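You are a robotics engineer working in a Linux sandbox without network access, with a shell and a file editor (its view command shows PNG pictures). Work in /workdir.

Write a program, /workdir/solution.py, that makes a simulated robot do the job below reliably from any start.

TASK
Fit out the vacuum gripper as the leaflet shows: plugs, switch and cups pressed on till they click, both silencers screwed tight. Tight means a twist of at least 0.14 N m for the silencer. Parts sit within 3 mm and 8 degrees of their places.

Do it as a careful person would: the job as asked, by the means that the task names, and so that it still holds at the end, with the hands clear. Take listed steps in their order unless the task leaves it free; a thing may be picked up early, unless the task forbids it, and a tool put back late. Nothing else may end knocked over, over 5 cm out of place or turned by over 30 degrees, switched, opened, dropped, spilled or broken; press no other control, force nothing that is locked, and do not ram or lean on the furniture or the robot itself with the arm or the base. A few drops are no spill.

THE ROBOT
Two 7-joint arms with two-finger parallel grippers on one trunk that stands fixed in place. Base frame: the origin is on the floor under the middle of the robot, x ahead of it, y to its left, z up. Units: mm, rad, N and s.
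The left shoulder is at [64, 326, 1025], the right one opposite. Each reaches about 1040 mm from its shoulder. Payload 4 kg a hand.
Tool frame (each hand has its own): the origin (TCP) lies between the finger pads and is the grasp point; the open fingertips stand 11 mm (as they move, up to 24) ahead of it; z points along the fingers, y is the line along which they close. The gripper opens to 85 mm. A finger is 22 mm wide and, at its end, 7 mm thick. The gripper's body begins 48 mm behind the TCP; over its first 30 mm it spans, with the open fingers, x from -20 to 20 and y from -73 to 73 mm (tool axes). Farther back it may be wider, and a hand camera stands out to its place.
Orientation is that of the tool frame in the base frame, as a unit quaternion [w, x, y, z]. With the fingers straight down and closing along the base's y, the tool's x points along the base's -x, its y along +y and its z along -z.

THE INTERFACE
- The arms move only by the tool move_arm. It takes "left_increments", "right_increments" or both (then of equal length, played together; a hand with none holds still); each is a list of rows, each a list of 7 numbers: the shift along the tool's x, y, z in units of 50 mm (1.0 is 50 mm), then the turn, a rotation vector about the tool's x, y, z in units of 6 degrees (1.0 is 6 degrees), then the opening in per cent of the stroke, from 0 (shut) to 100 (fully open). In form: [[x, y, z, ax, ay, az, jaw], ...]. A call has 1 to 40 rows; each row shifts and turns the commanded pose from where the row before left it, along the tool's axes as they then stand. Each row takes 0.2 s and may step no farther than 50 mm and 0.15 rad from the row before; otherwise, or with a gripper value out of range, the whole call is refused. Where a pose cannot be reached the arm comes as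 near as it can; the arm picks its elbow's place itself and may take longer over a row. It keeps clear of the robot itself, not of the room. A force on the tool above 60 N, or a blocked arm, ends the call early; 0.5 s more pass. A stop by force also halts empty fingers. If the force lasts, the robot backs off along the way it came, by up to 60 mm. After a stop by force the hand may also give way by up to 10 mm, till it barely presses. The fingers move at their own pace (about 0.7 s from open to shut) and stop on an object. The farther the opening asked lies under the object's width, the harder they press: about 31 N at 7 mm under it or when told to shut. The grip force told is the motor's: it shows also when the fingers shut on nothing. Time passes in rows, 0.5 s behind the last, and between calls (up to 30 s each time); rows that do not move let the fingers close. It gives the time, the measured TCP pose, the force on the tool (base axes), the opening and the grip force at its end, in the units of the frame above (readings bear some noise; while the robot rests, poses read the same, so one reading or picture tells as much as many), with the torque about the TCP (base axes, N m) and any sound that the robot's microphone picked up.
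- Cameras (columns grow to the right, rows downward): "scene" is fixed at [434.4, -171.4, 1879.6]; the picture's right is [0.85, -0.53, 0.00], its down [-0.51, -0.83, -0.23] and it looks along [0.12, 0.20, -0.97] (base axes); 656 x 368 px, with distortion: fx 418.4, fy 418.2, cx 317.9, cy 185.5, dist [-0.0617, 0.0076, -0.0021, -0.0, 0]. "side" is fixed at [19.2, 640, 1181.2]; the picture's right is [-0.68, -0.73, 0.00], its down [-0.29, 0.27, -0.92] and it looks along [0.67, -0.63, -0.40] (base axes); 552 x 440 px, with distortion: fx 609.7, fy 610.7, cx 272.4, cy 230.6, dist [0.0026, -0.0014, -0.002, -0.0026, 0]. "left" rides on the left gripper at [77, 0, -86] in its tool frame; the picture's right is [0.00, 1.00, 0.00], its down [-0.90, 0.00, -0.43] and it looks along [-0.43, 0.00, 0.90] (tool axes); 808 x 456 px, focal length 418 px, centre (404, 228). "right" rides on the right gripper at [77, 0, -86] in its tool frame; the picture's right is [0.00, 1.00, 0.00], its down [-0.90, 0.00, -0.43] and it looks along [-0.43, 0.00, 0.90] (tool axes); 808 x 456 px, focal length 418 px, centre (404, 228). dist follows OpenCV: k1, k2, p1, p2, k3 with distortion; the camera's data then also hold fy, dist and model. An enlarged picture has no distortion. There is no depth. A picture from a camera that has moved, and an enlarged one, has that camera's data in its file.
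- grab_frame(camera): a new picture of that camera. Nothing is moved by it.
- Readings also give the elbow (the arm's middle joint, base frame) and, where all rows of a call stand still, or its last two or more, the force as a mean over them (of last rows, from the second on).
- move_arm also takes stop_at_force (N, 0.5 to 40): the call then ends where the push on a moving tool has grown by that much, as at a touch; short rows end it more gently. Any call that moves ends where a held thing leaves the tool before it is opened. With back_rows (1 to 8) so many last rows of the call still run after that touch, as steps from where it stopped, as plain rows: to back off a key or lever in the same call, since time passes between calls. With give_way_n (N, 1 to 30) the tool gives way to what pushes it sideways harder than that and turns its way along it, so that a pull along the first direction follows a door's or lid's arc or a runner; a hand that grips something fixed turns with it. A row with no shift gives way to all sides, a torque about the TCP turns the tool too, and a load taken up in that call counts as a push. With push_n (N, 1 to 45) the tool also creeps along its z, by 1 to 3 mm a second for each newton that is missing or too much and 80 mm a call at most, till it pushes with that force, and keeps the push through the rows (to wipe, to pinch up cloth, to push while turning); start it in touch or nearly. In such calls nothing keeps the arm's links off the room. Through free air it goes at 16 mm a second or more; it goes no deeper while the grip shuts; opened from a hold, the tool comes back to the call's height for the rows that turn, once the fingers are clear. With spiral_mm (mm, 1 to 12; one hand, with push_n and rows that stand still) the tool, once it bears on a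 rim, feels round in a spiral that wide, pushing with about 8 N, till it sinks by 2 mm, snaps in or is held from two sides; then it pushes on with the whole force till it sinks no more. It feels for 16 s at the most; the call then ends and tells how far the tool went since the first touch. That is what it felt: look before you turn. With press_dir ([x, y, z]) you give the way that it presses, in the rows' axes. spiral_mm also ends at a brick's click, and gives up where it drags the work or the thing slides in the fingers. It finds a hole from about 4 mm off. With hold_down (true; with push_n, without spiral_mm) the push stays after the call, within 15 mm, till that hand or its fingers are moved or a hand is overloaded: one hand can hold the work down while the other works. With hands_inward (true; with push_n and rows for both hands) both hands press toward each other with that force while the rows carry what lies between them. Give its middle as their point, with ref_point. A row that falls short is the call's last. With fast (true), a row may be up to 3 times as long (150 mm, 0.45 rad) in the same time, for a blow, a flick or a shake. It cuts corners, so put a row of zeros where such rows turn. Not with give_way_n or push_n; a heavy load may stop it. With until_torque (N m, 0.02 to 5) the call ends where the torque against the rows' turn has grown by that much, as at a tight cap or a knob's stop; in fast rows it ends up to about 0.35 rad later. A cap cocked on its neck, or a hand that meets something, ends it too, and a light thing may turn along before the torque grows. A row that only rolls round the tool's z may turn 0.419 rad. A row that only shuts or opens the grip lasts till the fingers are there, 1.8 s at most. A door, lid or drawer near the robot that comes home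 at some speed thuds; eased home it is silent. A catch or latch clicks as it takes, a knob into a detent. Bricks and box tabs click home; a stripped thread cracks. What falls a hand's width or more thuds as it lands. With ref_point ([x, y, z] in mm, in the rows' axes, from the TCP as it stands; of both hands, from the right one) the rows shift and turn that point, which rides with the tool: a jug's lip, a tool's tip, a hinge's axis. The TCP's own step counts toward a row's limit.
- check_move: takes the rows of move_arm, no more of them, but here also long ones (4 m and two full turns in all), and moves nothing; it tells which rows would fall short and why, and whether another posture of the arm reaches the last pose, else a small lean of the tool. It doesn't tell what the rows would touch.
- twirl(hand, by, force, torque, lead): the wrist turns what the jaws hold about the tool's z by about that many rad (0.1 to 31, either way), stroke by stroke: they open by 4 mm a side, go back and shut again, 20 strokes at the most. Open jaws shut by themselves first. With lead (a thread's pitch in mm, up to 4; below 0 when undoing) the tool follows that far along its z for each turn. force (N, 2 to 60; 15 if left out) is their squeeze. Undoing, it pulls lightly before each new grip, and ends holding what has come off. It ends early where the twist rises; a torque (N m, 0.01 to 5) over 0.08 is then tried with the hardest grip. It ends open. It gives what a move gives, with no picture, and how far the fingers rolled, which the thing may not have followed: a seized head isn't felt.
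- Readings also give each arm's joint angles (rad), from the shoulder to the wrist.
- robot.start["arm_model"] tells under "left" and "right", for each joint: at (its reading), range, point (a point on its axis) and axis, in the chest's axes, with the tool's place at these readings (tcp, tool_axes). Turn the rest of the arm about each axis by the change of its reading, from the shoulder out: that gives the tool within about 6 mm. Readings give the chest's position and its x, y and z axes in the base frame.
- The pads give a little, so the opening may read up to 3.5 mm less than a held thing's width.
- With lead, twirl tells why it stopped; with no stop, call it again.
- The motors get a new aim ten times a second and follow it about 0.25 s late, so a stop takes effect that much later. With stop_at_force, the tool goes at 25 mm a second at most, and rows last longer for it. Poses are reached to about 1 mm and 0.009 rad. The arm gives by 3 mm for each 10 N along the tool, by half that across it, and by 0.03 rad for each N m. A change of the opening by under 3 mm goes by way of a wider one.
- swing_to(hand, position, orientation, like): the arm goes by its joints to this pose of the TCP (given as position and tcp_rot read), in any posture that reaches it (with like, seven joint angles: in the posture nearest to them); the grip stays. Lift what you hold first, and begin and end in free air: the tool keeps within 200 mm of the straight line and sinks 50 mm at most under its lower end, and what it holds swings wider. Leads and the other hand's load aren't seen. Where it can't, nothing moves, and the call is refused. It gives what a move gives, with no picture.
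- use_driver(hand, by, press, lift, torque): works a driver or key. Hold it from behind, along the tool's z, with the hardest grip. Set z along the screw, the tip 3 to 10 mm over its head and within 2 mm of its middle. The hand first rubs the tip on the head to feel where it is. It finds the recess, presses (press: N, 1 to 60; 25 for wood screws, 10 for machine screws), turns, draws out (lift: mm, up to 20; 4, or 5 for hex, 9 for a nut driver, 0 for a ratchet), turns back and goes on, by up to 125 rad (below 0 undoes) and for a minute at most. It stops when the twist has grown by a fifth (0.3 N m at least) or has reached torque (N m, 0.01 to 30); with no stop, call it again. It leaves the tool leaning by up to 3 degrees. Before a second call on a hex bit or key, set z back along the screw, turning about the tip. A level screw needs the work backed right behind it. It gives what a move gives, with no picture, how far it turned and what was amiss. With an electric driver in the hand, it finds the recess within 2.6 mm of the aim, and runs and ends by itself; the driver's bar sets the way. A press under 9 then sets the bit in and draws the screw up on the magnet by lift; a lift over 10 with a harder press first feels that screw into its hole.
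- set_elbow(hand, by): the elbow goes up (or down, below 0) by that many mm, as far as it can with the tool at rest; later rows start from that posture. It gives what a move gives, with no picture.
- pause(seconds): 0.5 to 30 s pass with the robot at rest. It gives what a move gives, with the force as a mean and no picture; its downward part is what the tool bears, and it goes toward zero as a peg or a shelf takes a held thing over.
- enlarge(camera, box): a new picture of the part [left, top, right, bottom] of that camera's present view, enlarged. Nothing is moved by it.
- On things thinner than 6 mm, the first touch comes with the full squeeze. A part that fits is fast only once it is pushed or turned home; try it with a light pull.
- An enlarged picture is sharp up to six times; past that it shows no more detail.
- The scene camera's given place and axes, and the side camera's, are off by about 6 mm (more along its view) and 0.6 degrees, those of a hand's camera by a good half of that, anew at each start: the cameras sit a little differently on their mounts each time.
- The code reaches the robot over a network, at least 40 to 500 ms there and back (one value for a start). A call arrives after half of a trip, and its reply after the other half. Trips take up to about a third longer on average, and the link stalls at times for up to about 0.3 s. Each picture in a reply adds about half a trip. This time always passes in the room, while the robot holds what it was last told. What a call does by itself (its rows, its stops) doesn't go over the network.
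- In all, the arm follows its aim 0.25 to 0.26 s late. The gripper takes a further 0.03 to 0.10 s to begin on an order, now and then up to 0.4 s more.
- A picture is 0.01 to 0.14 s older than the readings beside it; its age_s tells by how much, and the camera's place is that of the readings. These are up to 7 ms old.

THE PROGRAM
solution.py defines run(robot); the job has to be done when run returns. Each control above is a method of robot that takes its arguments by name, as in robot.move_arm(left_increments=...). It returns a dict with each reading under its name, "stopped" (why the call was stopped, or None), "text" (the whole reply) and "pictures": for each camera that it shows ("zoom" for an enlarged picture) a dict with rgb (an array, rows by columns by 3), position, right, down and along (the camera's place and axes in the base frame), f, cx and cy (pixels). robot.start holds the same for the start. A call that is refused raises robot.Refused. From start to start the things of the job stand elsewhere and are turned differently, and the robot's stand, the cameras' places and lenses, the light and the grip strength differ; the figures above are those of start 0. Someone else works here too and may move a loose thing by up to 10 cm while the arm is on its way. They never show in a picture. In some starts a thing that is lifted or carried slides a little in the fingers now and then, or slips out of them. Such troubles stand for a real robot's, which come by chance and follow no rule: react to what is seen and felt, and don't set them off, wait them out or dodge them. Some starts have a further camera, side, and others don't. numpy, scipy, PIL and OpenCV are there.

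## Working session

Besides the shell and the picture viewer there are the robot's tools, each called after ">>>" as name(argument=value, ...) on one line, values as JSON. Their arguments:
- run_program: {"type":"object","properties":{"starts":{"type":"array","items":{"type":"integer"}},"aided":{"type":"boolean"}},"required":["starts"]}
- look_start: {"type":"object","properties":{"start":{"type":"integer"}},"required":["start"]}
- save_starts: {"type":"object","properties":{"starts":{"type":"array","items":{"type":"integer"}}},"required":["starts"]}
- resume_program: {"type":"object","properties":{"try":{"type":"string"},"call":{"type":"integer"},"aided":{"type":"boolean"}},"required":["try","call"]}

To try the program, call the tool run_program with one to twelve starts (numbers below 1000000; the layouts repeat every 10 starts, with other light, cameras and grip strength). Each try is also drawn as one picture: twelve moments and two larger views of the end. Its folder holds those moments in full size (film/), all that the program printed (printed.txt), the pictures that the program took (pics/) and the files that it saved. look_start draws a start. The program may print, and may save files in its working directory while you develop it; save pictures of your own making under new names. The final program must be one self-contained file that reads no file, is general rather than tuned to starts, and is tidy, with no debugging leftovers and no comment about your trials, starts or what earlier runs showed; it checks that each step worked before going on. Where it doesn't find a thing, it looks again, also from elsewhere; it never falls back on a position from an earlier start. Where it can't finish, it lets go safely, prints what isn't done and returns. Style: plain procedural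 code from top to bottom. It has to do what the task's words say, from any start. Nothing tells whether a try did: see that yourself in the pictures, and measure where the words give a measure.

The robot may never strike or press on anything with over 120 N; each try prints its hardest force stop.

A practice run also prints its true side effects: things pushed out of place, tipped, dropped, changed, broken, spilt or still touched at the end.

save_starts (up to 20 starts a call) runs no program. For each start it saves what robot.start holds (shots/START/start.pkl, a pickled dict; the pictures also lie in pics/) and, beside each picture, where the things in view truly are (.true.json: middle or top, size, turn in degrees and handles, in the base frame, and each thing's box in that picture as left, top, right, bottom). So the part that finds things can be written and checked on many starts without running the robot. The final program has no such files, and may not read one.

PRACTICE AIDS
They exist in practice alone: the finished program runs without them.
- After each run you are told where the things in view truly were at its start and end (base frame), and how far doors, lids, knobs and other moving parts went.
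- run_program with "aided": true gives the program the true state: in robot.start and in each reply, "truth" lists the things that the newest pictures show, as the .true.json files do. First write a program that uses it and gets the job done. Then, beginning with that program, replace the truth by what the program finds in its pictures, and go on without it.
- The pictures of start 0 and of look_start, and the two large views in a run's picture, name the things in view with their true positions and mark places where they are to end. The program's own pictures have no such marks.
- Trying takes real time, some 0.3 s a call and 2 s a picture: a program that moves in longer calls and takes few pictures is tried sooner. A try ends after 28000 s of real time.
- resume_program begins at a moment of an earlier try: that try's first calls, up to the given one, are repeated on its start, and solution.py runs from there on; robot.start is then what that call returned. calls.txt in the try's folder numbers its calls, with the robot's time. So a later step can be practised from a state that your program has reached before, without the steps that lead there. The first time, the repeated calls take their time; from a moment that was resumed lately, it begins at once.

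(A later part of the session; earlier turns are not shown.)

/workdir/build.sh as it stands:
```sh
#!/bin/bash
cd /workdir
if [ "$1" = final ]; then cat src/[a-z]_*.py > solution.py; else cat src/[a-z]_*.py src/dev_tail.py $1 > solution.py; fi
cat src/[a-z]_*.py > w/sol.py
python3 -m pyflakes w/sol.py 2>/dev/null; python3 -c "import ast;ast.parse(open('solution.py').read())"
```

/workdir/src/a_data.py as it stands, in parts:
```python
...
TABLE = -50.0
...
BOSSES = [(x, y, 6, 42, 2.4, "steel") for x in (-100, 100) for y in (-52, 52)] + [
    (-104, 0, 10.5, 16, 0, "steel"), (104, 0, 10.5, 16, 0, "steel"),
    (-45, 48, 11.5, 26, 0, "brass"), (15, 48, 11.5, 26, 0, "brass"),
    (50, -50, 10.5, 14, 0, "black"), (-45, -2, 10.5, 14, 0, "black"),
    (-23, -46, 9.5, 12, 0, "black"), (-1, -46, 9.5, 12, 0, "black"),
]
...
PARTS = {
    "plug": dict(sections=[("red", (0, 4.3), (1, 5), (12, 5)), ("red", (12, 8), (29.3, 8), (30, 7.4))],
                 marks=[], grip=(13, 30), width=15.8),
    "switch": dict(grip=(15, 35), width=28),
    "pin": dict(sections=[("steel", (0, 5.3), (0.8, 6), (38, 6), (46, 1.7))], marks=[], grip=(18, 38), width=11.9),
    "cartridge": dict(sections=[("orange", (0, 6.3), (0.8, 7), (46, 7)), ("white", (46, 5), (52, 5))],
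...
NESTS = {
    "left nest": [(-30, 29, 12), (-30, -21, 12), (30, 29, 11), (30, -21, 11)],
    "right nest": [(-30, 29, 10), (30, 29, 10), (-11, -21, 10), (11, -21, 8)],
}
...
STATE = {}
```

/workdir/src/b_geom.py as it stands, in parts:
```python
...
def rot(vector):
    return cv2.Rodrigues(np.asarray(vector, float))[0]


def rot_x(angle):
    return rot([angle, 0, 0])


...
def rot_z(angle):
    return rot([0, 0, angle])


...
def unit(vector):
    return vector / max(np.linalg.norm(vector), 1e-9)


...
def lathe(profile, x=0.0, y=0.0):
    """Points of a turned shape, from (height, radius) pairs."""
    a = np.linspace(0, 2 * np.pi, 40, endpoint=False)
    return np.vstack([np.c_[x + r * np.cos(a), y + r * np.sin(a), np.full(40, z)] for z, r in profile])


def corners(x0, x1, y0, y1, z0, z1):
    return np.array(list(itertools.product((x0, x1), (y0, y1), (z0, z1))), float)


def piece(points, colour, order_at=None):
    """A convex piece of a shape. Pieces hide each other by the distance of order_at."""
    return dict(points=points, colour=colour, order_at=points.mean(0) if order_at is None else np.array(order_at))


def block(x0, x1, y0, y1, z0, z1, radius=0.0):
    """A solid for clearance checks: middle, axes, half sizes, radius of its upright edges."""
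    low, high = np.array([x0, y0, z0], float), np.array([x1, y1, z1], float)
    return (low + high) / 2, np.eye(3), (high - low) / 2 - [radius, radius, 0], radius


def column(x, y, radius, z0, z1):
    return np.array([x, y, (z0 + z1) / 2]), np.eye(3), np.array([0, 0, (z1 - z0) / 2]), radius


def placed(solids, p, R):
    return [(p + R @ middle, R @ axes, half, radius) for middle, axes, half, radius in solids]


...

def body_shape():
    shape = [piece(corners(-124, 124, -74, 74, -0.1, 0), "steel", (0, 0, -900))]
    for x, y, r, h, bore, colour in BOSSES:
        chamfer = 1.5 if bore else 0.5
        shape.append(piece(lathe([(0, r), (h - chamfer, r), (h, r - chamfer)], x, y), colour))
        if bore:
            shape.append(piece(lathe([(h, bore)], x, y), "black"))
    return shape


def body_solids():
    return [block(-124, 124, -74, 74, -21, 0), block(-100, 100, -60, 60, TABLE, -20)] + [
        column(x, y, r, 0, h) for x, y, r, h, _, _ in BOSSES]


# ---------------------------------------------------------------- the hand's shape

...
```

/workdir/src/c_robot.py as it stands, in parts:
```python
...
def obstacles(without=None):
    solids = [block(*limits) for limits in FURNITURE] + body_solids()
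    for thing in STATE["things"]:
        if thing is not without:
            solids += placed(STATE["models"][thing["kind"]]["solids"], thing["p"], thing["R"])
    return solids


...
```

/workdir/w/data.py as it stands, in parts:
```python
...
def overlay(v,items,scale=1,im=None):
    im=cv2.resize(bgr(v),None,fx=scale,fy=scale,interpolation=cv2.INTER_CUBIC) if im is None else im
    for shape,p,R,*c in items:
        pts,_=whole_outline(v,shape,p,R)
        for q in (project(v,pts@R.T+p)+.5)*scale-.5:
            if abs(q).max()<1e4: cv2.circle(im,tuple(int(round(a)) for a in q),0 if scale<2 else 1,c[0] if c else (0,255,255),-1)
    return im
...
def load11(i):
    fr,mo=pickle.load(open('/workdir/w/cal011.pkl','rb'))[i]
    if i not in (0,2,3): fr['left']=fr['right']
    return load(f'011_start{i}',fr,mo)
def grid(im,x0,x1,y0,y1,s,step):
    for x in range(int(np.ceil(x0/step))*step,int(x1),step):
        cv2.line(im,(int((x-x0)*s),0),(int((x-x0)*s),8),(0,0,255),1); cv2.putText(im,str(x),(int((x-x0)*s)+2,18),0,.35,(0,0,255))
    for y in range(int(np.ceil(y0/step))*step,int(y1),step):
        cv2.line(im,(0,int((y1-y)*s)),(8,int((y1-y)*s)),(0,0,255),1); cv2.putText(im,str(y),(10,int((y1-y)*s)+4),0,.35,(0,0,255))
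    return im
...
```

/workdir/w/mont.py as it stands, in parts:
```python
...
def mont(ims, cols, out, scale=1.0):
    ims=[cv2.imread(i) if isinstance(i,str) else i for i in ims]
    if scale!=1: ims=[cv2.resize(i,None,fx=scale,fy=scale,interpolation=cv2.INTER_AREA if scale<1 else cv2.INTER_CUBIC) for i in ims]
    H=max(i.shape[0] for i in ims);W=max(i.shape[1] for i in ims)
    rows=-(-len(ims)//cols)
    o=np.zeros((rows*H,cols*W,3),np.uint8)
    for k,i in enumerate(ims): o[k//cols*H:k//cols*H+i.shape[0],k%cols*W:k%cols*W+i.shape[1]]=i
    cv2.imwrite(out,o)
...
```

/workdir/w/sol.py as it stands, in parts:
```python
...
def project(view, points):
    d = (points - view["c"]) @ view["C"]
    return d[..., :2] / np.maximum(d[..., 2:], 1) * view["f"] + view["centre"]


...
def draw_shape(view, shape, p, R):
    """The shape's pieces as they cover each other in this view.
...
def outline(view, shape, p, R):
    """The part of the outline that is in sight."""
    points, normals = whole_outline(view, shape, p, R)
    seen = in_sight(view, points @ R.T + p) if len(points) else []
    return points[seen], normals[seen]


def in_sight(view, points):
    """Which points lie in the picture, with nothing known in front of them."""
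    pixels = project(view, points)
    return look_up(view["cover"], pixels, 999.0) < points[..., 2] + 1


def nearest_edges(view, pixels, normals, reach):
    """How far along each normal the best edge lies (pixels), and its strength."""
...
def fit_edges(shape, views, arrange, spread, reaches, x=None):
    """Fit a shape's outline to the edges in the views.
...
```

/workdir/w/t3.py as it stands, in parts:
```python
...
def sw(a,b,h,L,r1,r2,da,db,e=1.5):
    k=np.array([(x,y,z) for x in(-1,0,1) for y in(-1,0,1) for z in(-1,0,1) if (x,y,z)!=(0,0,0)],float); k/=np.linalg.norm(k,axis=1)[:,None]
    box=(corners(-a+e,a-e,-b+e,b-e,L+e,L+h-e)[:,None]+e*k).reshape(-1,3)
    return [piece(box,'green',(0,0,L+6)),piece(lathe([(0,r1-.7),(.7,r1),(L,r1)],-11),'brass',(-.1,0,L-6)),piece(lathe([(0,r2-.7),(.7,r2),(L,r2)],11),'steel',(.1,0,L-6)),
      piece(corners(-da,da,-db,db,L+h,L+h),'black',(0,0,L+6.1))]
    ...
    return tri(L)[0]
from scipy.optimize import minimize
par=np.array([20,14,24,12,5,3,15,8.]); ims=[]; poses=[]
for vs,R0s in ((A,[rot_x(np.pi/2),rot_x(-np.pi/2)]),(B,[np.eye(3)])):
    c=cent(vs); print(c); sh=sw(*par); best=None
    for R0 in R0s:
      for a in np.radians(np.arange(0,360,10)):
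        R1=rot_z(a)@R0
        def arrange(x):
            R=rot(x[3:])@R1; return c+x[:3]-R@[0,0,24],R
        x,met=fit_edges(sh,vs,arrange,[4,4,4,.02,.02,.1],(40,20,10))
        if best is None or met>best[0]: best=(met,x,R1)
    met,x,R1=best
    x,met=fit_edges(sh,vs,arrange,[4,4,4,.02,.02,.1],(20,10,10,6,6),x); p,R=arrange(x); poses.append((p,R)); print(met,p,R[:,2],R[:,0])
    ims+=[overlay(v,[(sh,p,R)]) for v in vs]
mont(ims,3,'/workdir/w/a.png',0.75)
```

View /workdir/w/a.png

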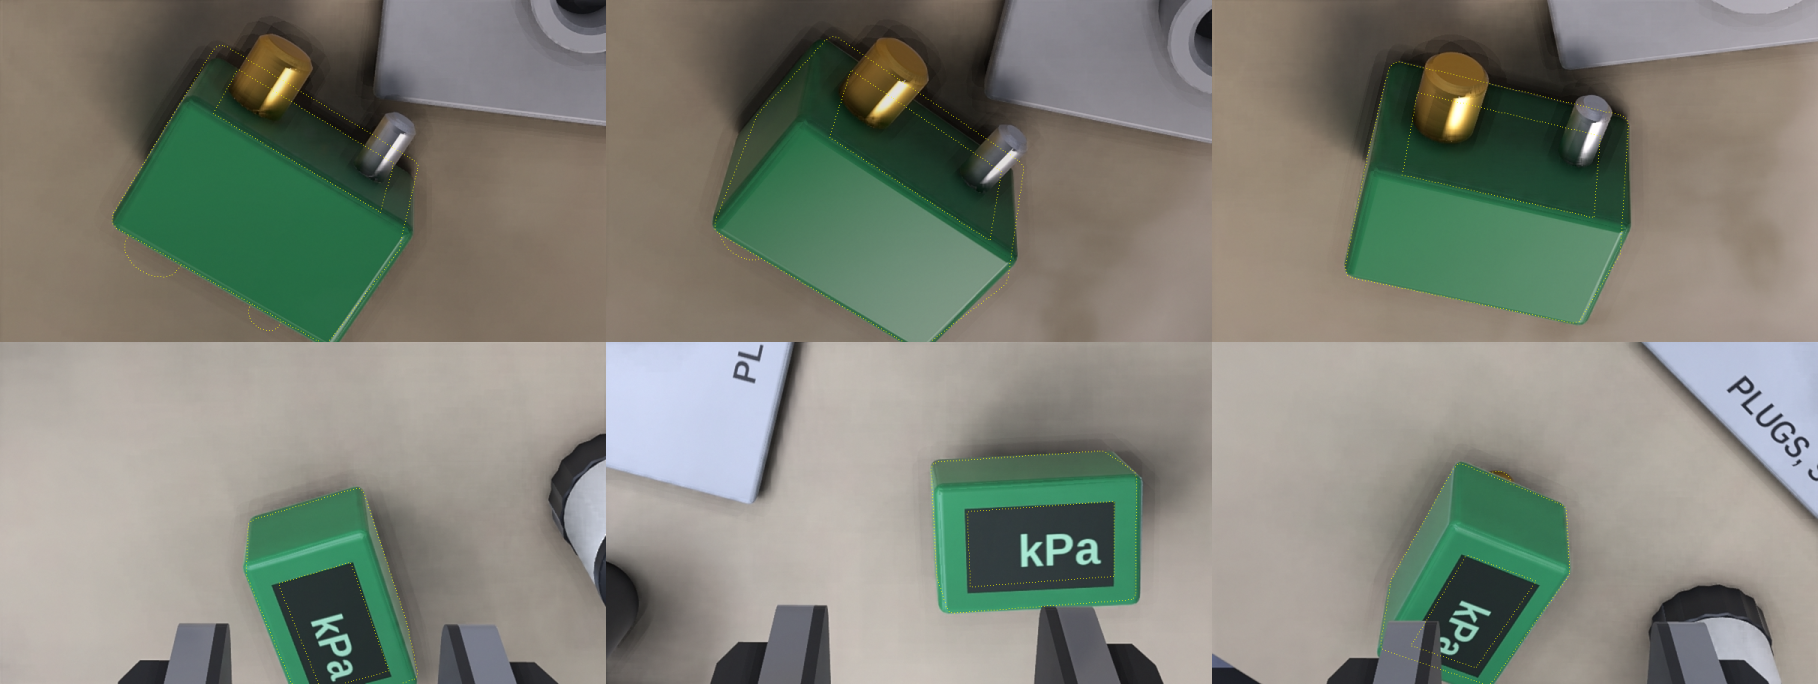

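```bash
cd /workdir/w && python3 - <<'E'
s=open('t3.py').read()
s=s[:s.index("from scipy.optimize")]+'''
from scipy.optimize import minimize
def Rf(x,z): x=unit(np.array(x,float)); z=unit(np.array(z,float)); return np.stack([x,np.cross(z,x),z],1)
RA=Rf([-.88,.48,0],[.48,.88,0]); RA=Rotation.from_matrix(RA).as_matrix()
init=[(np.array([321,31,-36.])-RA@[0,0,24],RA),(np.array([192.7,-154.2,-50.]),rot_z(np.radians(108.6)))]
for v in B: v['cover'][300:]=999
def cost(par,show=False):
    sh=sw(*par); tot=0; ims=[]
    for k,vs in enumerate((A,B)):
        p0,R0=init[k]
        def arrange(x): return p0+x[:3],rot(x[3:])@R0
        x,met=fit_edges(sh,vs,arrange,[3,3,3,.03,.03,.1],(25,15,8,5) if show else (6,4)); p,R=arrange(x)
        if show: init[k]=(p,R); print(met,p,R[:,2],R[:,0]); ims+=[overlay(v,[(sh,p,R)]) for v in vs]
        for v in vs:
            pts,n=outline(v,sh,p,R); o,s=nearest_edges(v,project(v,pts@R.T+p),n,8); tot+=np.log1p((o/1.5)**2).mean()
    if show: mont(ims,3,'/workdir/w/a.png',0.75)
    return tot
par=np.array([20,14,24,12,5,3,15,8.5,1.5]); best=cost(par,True)
for st in (.5,.5,.25,.25,.12):
    best=cost(par,True)
    for k in range(9):
        for s in (st,-st):
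            while True:
                q=par.copy(); q[k]+=s; c=cost(q)
                if c<best-1e-3: best,par=c,q
                else: break
    print(par,best)
cost(par,True)
'''
open('t3.py','w').write(s)
E
python3 t3.py | tail -5
```

```text
0.5356012658227848 [307.49   8.12 -34.68] [ 0.48  0.87 -0.03] [-0.88  0.48 -0.01]
0.672093023255814 [ 193.68 -155.39  -51.18] [ 0.   -0.03  1.  ] [-0.31  0.95  0.03]
[20.63 13.87 24.13 11.88  5.    3.   14.5   8.51  0.75] 3.23829479767702
0.5226011102299762 [307.47   7.98 -34.14] [ 0.49  0.87 -0.03] [-0.87  0.49 -0.01]
0.6597701149425287 [ 193.49 -155.3   -50.93] [ 0.01 -0.03  1.  ] [-0.31  0.95  0.03]
```

View /workdir/w/a.png

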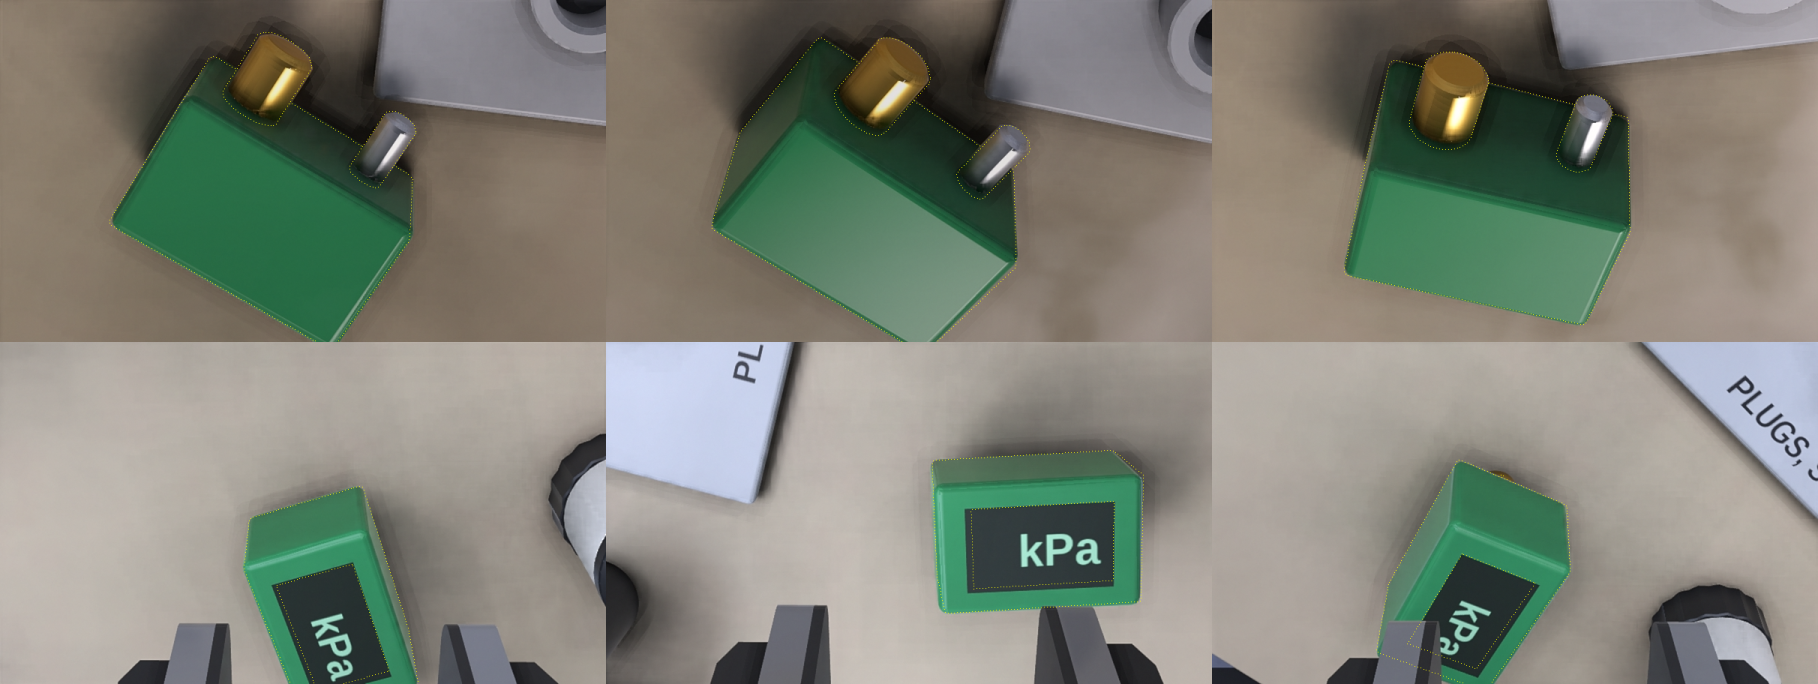

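```bash
cd /workdir && python3 - <<'E'
s=open('src/b_geom.py').read()
a=s.index('def body_shape'); b=s.index('# ---------------------------------------------------------------- the hand')
s=s[:a]+'''def body_model():
    shape = [piece(corners(-124, 124, -74, 74, -0.1, 0), "steel", (0, 0, -900))]
    solids = [block(-124, 124, -74, 74, -21, 0), block(-100, 100, -60, 60, TABLE, -20)]
    for x, y, r, h, bore, colour in BOSSES:
        chamfer = 1.5 if bore else 0.5
        shape.append(piece(lathe([(0, r), (h - chamfer, r), (h, r - chamfer)], x, y), colour))
        if bore:
            shape.append(piece(lathe([(h, bore)], x, y), "black"))
        solids.append(column(x, y, r, 0, h))
    return dict(shape=shape, solids=solids)


def nest_model(collars):
    shape, solids = [piece(corners(-57, 57, -54.5, 54.5, 5.9, 6), "steel", (0, 0, -900))], [block(-57, 57, -54.5, 54.5, 0, 6)]
    for x, y, r in collars:
        shape += [piece(lathe([(6, r), (18, r)], x, y), "steel"), piece(lathe([(18, r - 4.5)], x, y), "steel")]
        solids.append(column(x, y, r, 6, 18))
    return dict(shape=shape, solids=solids)


def leaflet_model():
    """An A3 board that leans back on a base plate; its origin is the middle of its front edge."""
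    foot, lean = np.array([0, 0, 4.0]), rot_x(-np.pi / 6)
    return dict(shape=[piece(corners(-210, 210, 0, 0.1, 0, 297) @ lean.T + foot, "white")],
                solids=placed([block(-212, 212, -2, 8, -4, 300)], foot, lean) + [block(-212, 212, 0, 160, 0, 6)])


def turned_model(sections, marks):
    shape, solids = [], []
    for colour, *profile in sections:
        low, high = profile[0][0], profile[-1][0]
        shape.append(piece(lathe(profile), colour, (0, 0, (low + high) / 2)))
        solids.append(column(0, 0, max(r for _, r in profile), low, high))
    for colour, z, r in marks:
        shape.append(piece(lathe([(z, r)]), colour, (0, 0, high + 1 if z else -1)))
    return dict(shape=shape, solids=solids)


def switch_model():
    """A box with rounded edges, a thick and a thin stem below, and a display with lettering on top."""
    rounding = np.array([1.5 * unit(np.array(d, float)) for d in itertools.product((-1, 0, 1), repeat=3)])
    box = (corners(-19.5, 19.5, -12.5, 12.5, 13.5, 34.5)[:, None] + rounding).reshape(-1, 3)
    shape = [piece(box, "green", (0, 0, 18)), piece(corners(-15, 15, -8.5, 8.5, 36, 36), "black", (0, 0, 54)),
             piece(corners(-4.3, 12.2, -3.3, 3.3, 36, 36), "letters", (0, 0, 54.1)),
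             piece(lathe([(0, 4.3), (0.7, 5), (12, 5)], -11), "brass", (-0.1, 0, 6)),
             piece(lathe([(0, 2), (0.7, 2.6), (12, 2.6)], 11), "steel", (0.1, 0, 6))]
    return dict(shape=shape, solids=[block(-21, 21, -14, 14, 12, 36), column(-11, 0, 5, 0, 12), column(11, 0, 2.6, 0, 12)])


def all_models():
    models = {name: nest_model(collars) for name, collars in NESTS.items()}
    models.update(body=body_model(), leaflet=leaflet_model())
    for kind, part in PARTS.items():
        models[kind] = switch_model() if kind == "switch" else turned_model(part["sections"], part["marks"])
    for model in models.values():
        model["points"] = np.vstack([part["points"] for part in model["shape"]])
        model["middle"] = (model["points"].min(0) + model["points"].max(0)) / 2
    return models


MODELS = all_models()


'''+s[b:]
open('src/b_geom.py','w').write(s)
s=open('src/c_robot.py').read()
s=s.replace('''+ body_solids()
    for thing''','''+ MODELS["body"]["solids"]
    for thing''').replace('STATE["models"][thing["kind"]]','MODELS[thing["kind"]]')
open('src/c_robot.py','w').write(s)
s=open('src/e_find.py').read().replace('body_shape()','MODELS["body"]["shape"]');open('src/e_find.py','w').write(s)
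E
./build.sh; cd w; cat >> data.py <<'E'
NAMES={'plug':'plug','switch':'switch','pin':'pin','cartridge':'cartridge','silencer':'silencer','sleeve':'sleeve','cup':'cup'}
def truth(d,which=None):
    o,A=STATE['frame']['right']; out=[]
    for e in (d['log'] if which is None else [d['log'][k] for k in which]):
        for t in e['readings'].get('truth',[]):
            k=[n for n in NAMES if n in t['name']]
            if not k or 'centre' not in t: continue
            c=A.T@(np.array(t['centre'])-o)
            if not any(u['kind']==k[0] and np.linalg.norm(u['c']-c)<5 for u in out): out.append(dict(kind=k[0],c=c,tilt=t.get('tilt'),foot=t['foot_top_z'][0]-790,yaw=t['yaw']))
    return out
E
cat > t3.py <<'E'
from data import *
import matplotlib; matplotlib.use('Agg'); import matplotlib.pyplot as plt
S={}
for i in range(10):
    d,vs=load11(i); T=truth(d); print(i,len(T),[(t['kind'],t['tilt']) for t in T if t['tilt']>3 or t['kind']=='switch'])
    for v in vs:
        if not v['hand'] or not v['entry']['frame'][v['hand']][0].any(): continue
        L=np.log(cv2.GaussianBlur(v['rgb'].astype(np.float32),(0,0),0.8)+8); light=L.mean(2)
        bg=cv2.resize(cv2.medianBlur(cv2.resize((light*40).astype(np.uint8),None,fx=.25,fy=.25,interpolation=cv2.INTER_AREA),31),light.shape[::-1])/40
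        F=np.dstack([L[...,0]-L[...,1],L[...,2]-L[...,1],light-bg,light])
        items=[(MODELS[t['kind']]['shape'],np.r_[t['c'][:2],t['foot']],np.eye(3),t['kind']) for t in T if t['tilt']<3 and t['kind']!='switch']
        items+=[([piece(lathe([(0,10)]),'table')],np.array([x,y,-50.]),np.eye(3),'t') for x,y in((-300,120),(350,120),(-100,-220),(200,130),(320,-210))]
        for sh,p,R,k in items:
            if not in_sight(v,p+np.array([[0,0,0],[0,0,50.]])).all(): continue
            lay,low,_=draw_shape(v,sh,p,R)
            for j,pc in enumerate(sh):
                m=cv2.erode((lay==j).astype(np.uint8),np.ones((3,3))); r,c=np.nonzero(m)
                if len(r)>5: S.setdefault(pc['colour']+('' if pc['colour']!='white' else k),[]).append(F[r+low[1],c+low[0]][np.random.randint(len(r),size=12)])
        r,c=np.nonzero((v['rgb'][...,1]>1.25*v['rgb'][...,0].astype(float)+5)&(v['rgb'][...,1]>1.1*v['rgb'][...,2].astype(float)+3))
        if len(r)>300: S.setdefault('green',[]).append(F[r,c][np.random.randint(len(r),size=12)])
fig,ax=plt.subplots(1,2,figsize=(18,9))
col=dict(red='r',orange='orange',blue='b',brass='y',black='k',steel='c',whitesilencer='m',whitecartridge='pink',table='tan',green='g')
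for k,v in S.items():
    v=np.vstack(v); ax[0].plot(v[:,0],v[:,1],'.',ms=2,c=col[k]); ax[1].plot(v[:,2],v[:,3],'.',ms=2,c=col[k])
    print(k,np.percentile(v,[5,50,95],axis=0).T.round(2).tolist())
for a in ax: a.grid()
plt.tight_layout(); plt.savefig('a.png',dpi=80)
E
python3 t3.py
```

```text
Traceback (most recent call last):
  File "/workdir/w/t3.py", line 2, in <module>
    import matplotlib; matplotlib.use('Agg'); import matplotlib.pyplot as plt
    ^^^^^^^^^^^^^^^^^
ModuleNotFoundError: No module named 'matplotlib'
```

View /workdir/w/a.png

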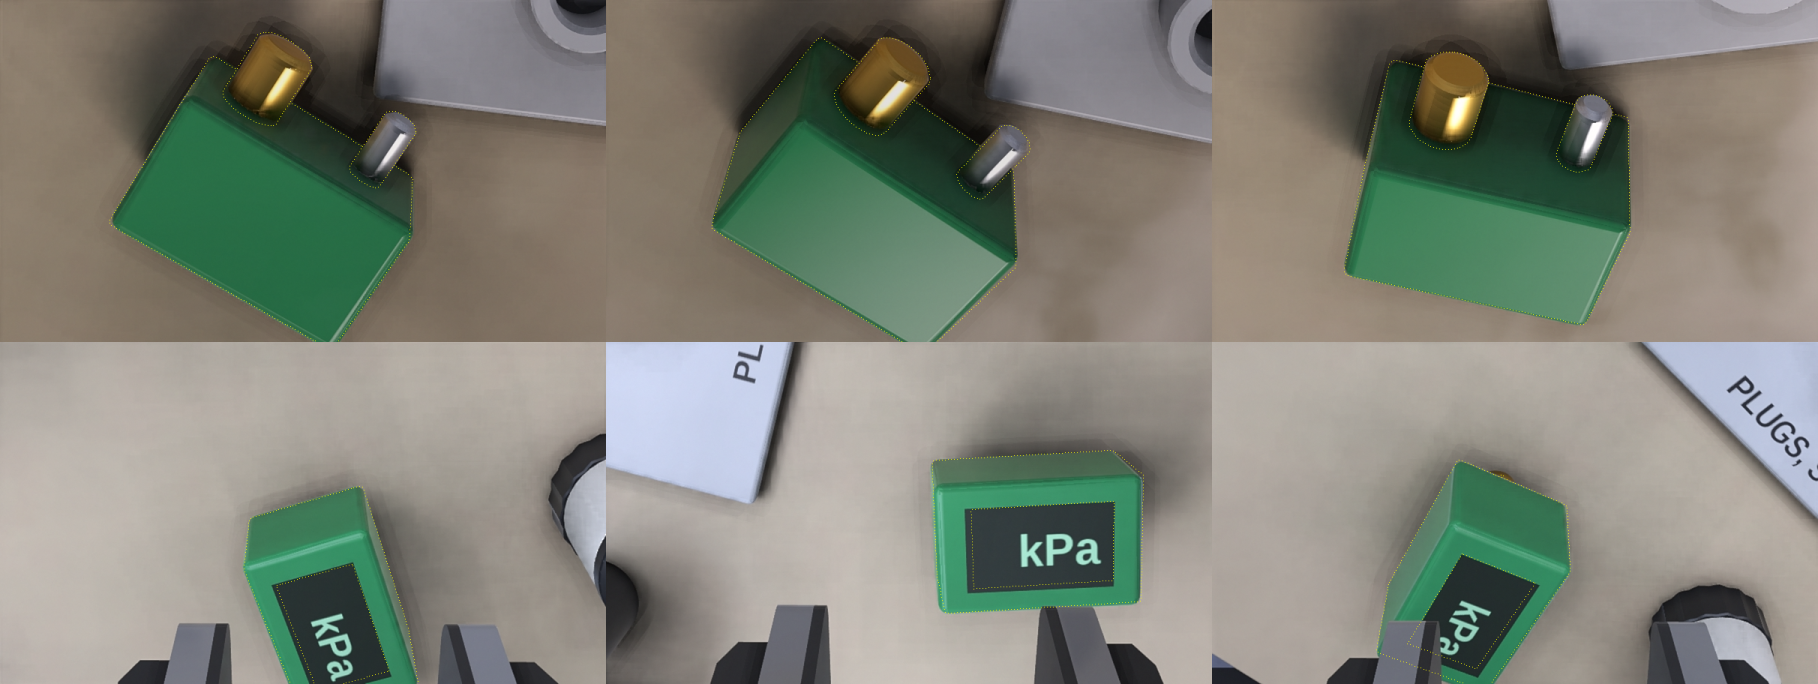

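```bash
cd /workdir/w && python3 - <<'E'
s=open('t3.py').read().replace("import matplotlib; matplotlib.use('Agg'); import matplotlib.pyplot as plt\n","")
s=s[:s.index('fig,ax')]+'''
im=np.full((600,1300,3),255,np.uint8)
col=dict(red=(0,0,255),orange=(0,130,255),blue=(255,0,0),brass=(0,200,200),black=(0,0,0),steel=(255,255,0),whitesilencer=(255,0,255),whitecartridge=(200,160,255),table=(100,140,170),green=(0,160,0))
for t in np.arange(-2,2.1,.5):
    cv2.line(im,(int(300+150*t),0),(int(300+150*t),600),(220,)*3); cv2.line(im,(0,int(300+150*t)),(600,int(300+150*t)),(220,)*3); cv2.line(im,(int(1000+150*t),0),(int(1000+150*t),600),(220,)*3)
for k,v in S.items():
    v=np.vstack(v)
    for f in v: cv2.circle(im,(int(300+150*f[0]),int(300-150*f[1])),0,col[k]); cv2.circle(im,(int(1000+150*f[2]),int(600-180*(f[3]-2.5))),0,col[k])
    print(k,np.percentile(v,[5,50,95],axis=0).T.round(2).tolist())
cv2.imwrite('a.png',im)
'''
open('t3.py','w').write(s)
E
python3 t3.py
```

```text
0 17 [('switch', 90)]
1 16 []
2 16 []
3 16 []
4 16 []
5 16 [('cartridge', 90), ('pin', 90)]
6 16 []
7 16 []
8 16 []
9 16 []
steel [[-0.04, 0.02, 0.07], [-0.07, 0.02, 0.11], [-0.5, -0.18, 0.26], [4.41, 4.81, 5.18]]
black [[-0.87, -0.03, 0.08], [-0.05, 0.12, 0.92], [-2.43, -1.22, -0.57], [2.45, 3.68, 4.39]]
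whitesilencer [[-0.03, 0.02, 0.06], [-0.06, 0.02, 0.09], [-0.39, -0.02, 0.32], [4.41, 4.9, 5.31]]
red [[-0.03, 0.88, 1.22], [-0.11, -0.0, 0.14], [-1.24, -0.57, -0.06], [3.65, 4.35, 4.9]]
table [[-0.01, 0.07, 0.11], [-0.14, -0.05, 0.02], [-0.1, 0.03, 0.17], [4.66, 4.99, 5.3]]
green [[-0.87, -0.59, -0.31], [-0.41, -0.29, -0.15], [-1.0, -0.54, -0.12], [3.74, 4.27, 4.73]]
orange [[0.21, 0.5, 0.6], [-0.83, -0.5, -0.1], [-0.99, -0.52, -0.18], [3.97, 4.43, 4.81]]
whitecartridge [[-0.06, 0.0, 0.1], [-0.01, 0.05, 0.1], [-0.17, 0.36, 0.57], [4.77, 5.33, 5.54]]
brass [[-0.01, 0.22, 0.3], [-0.79, -0.44, 0.15], [-1.09, -0.65, -0.01], [3.78, 4.26, 4.74]]
blue [[-0.78, -0.62, -0.12], [0.32, 0.61, 0.71], [-1.04, -0.4, 0.04], [3.82, 4.52, 4.97]]
```

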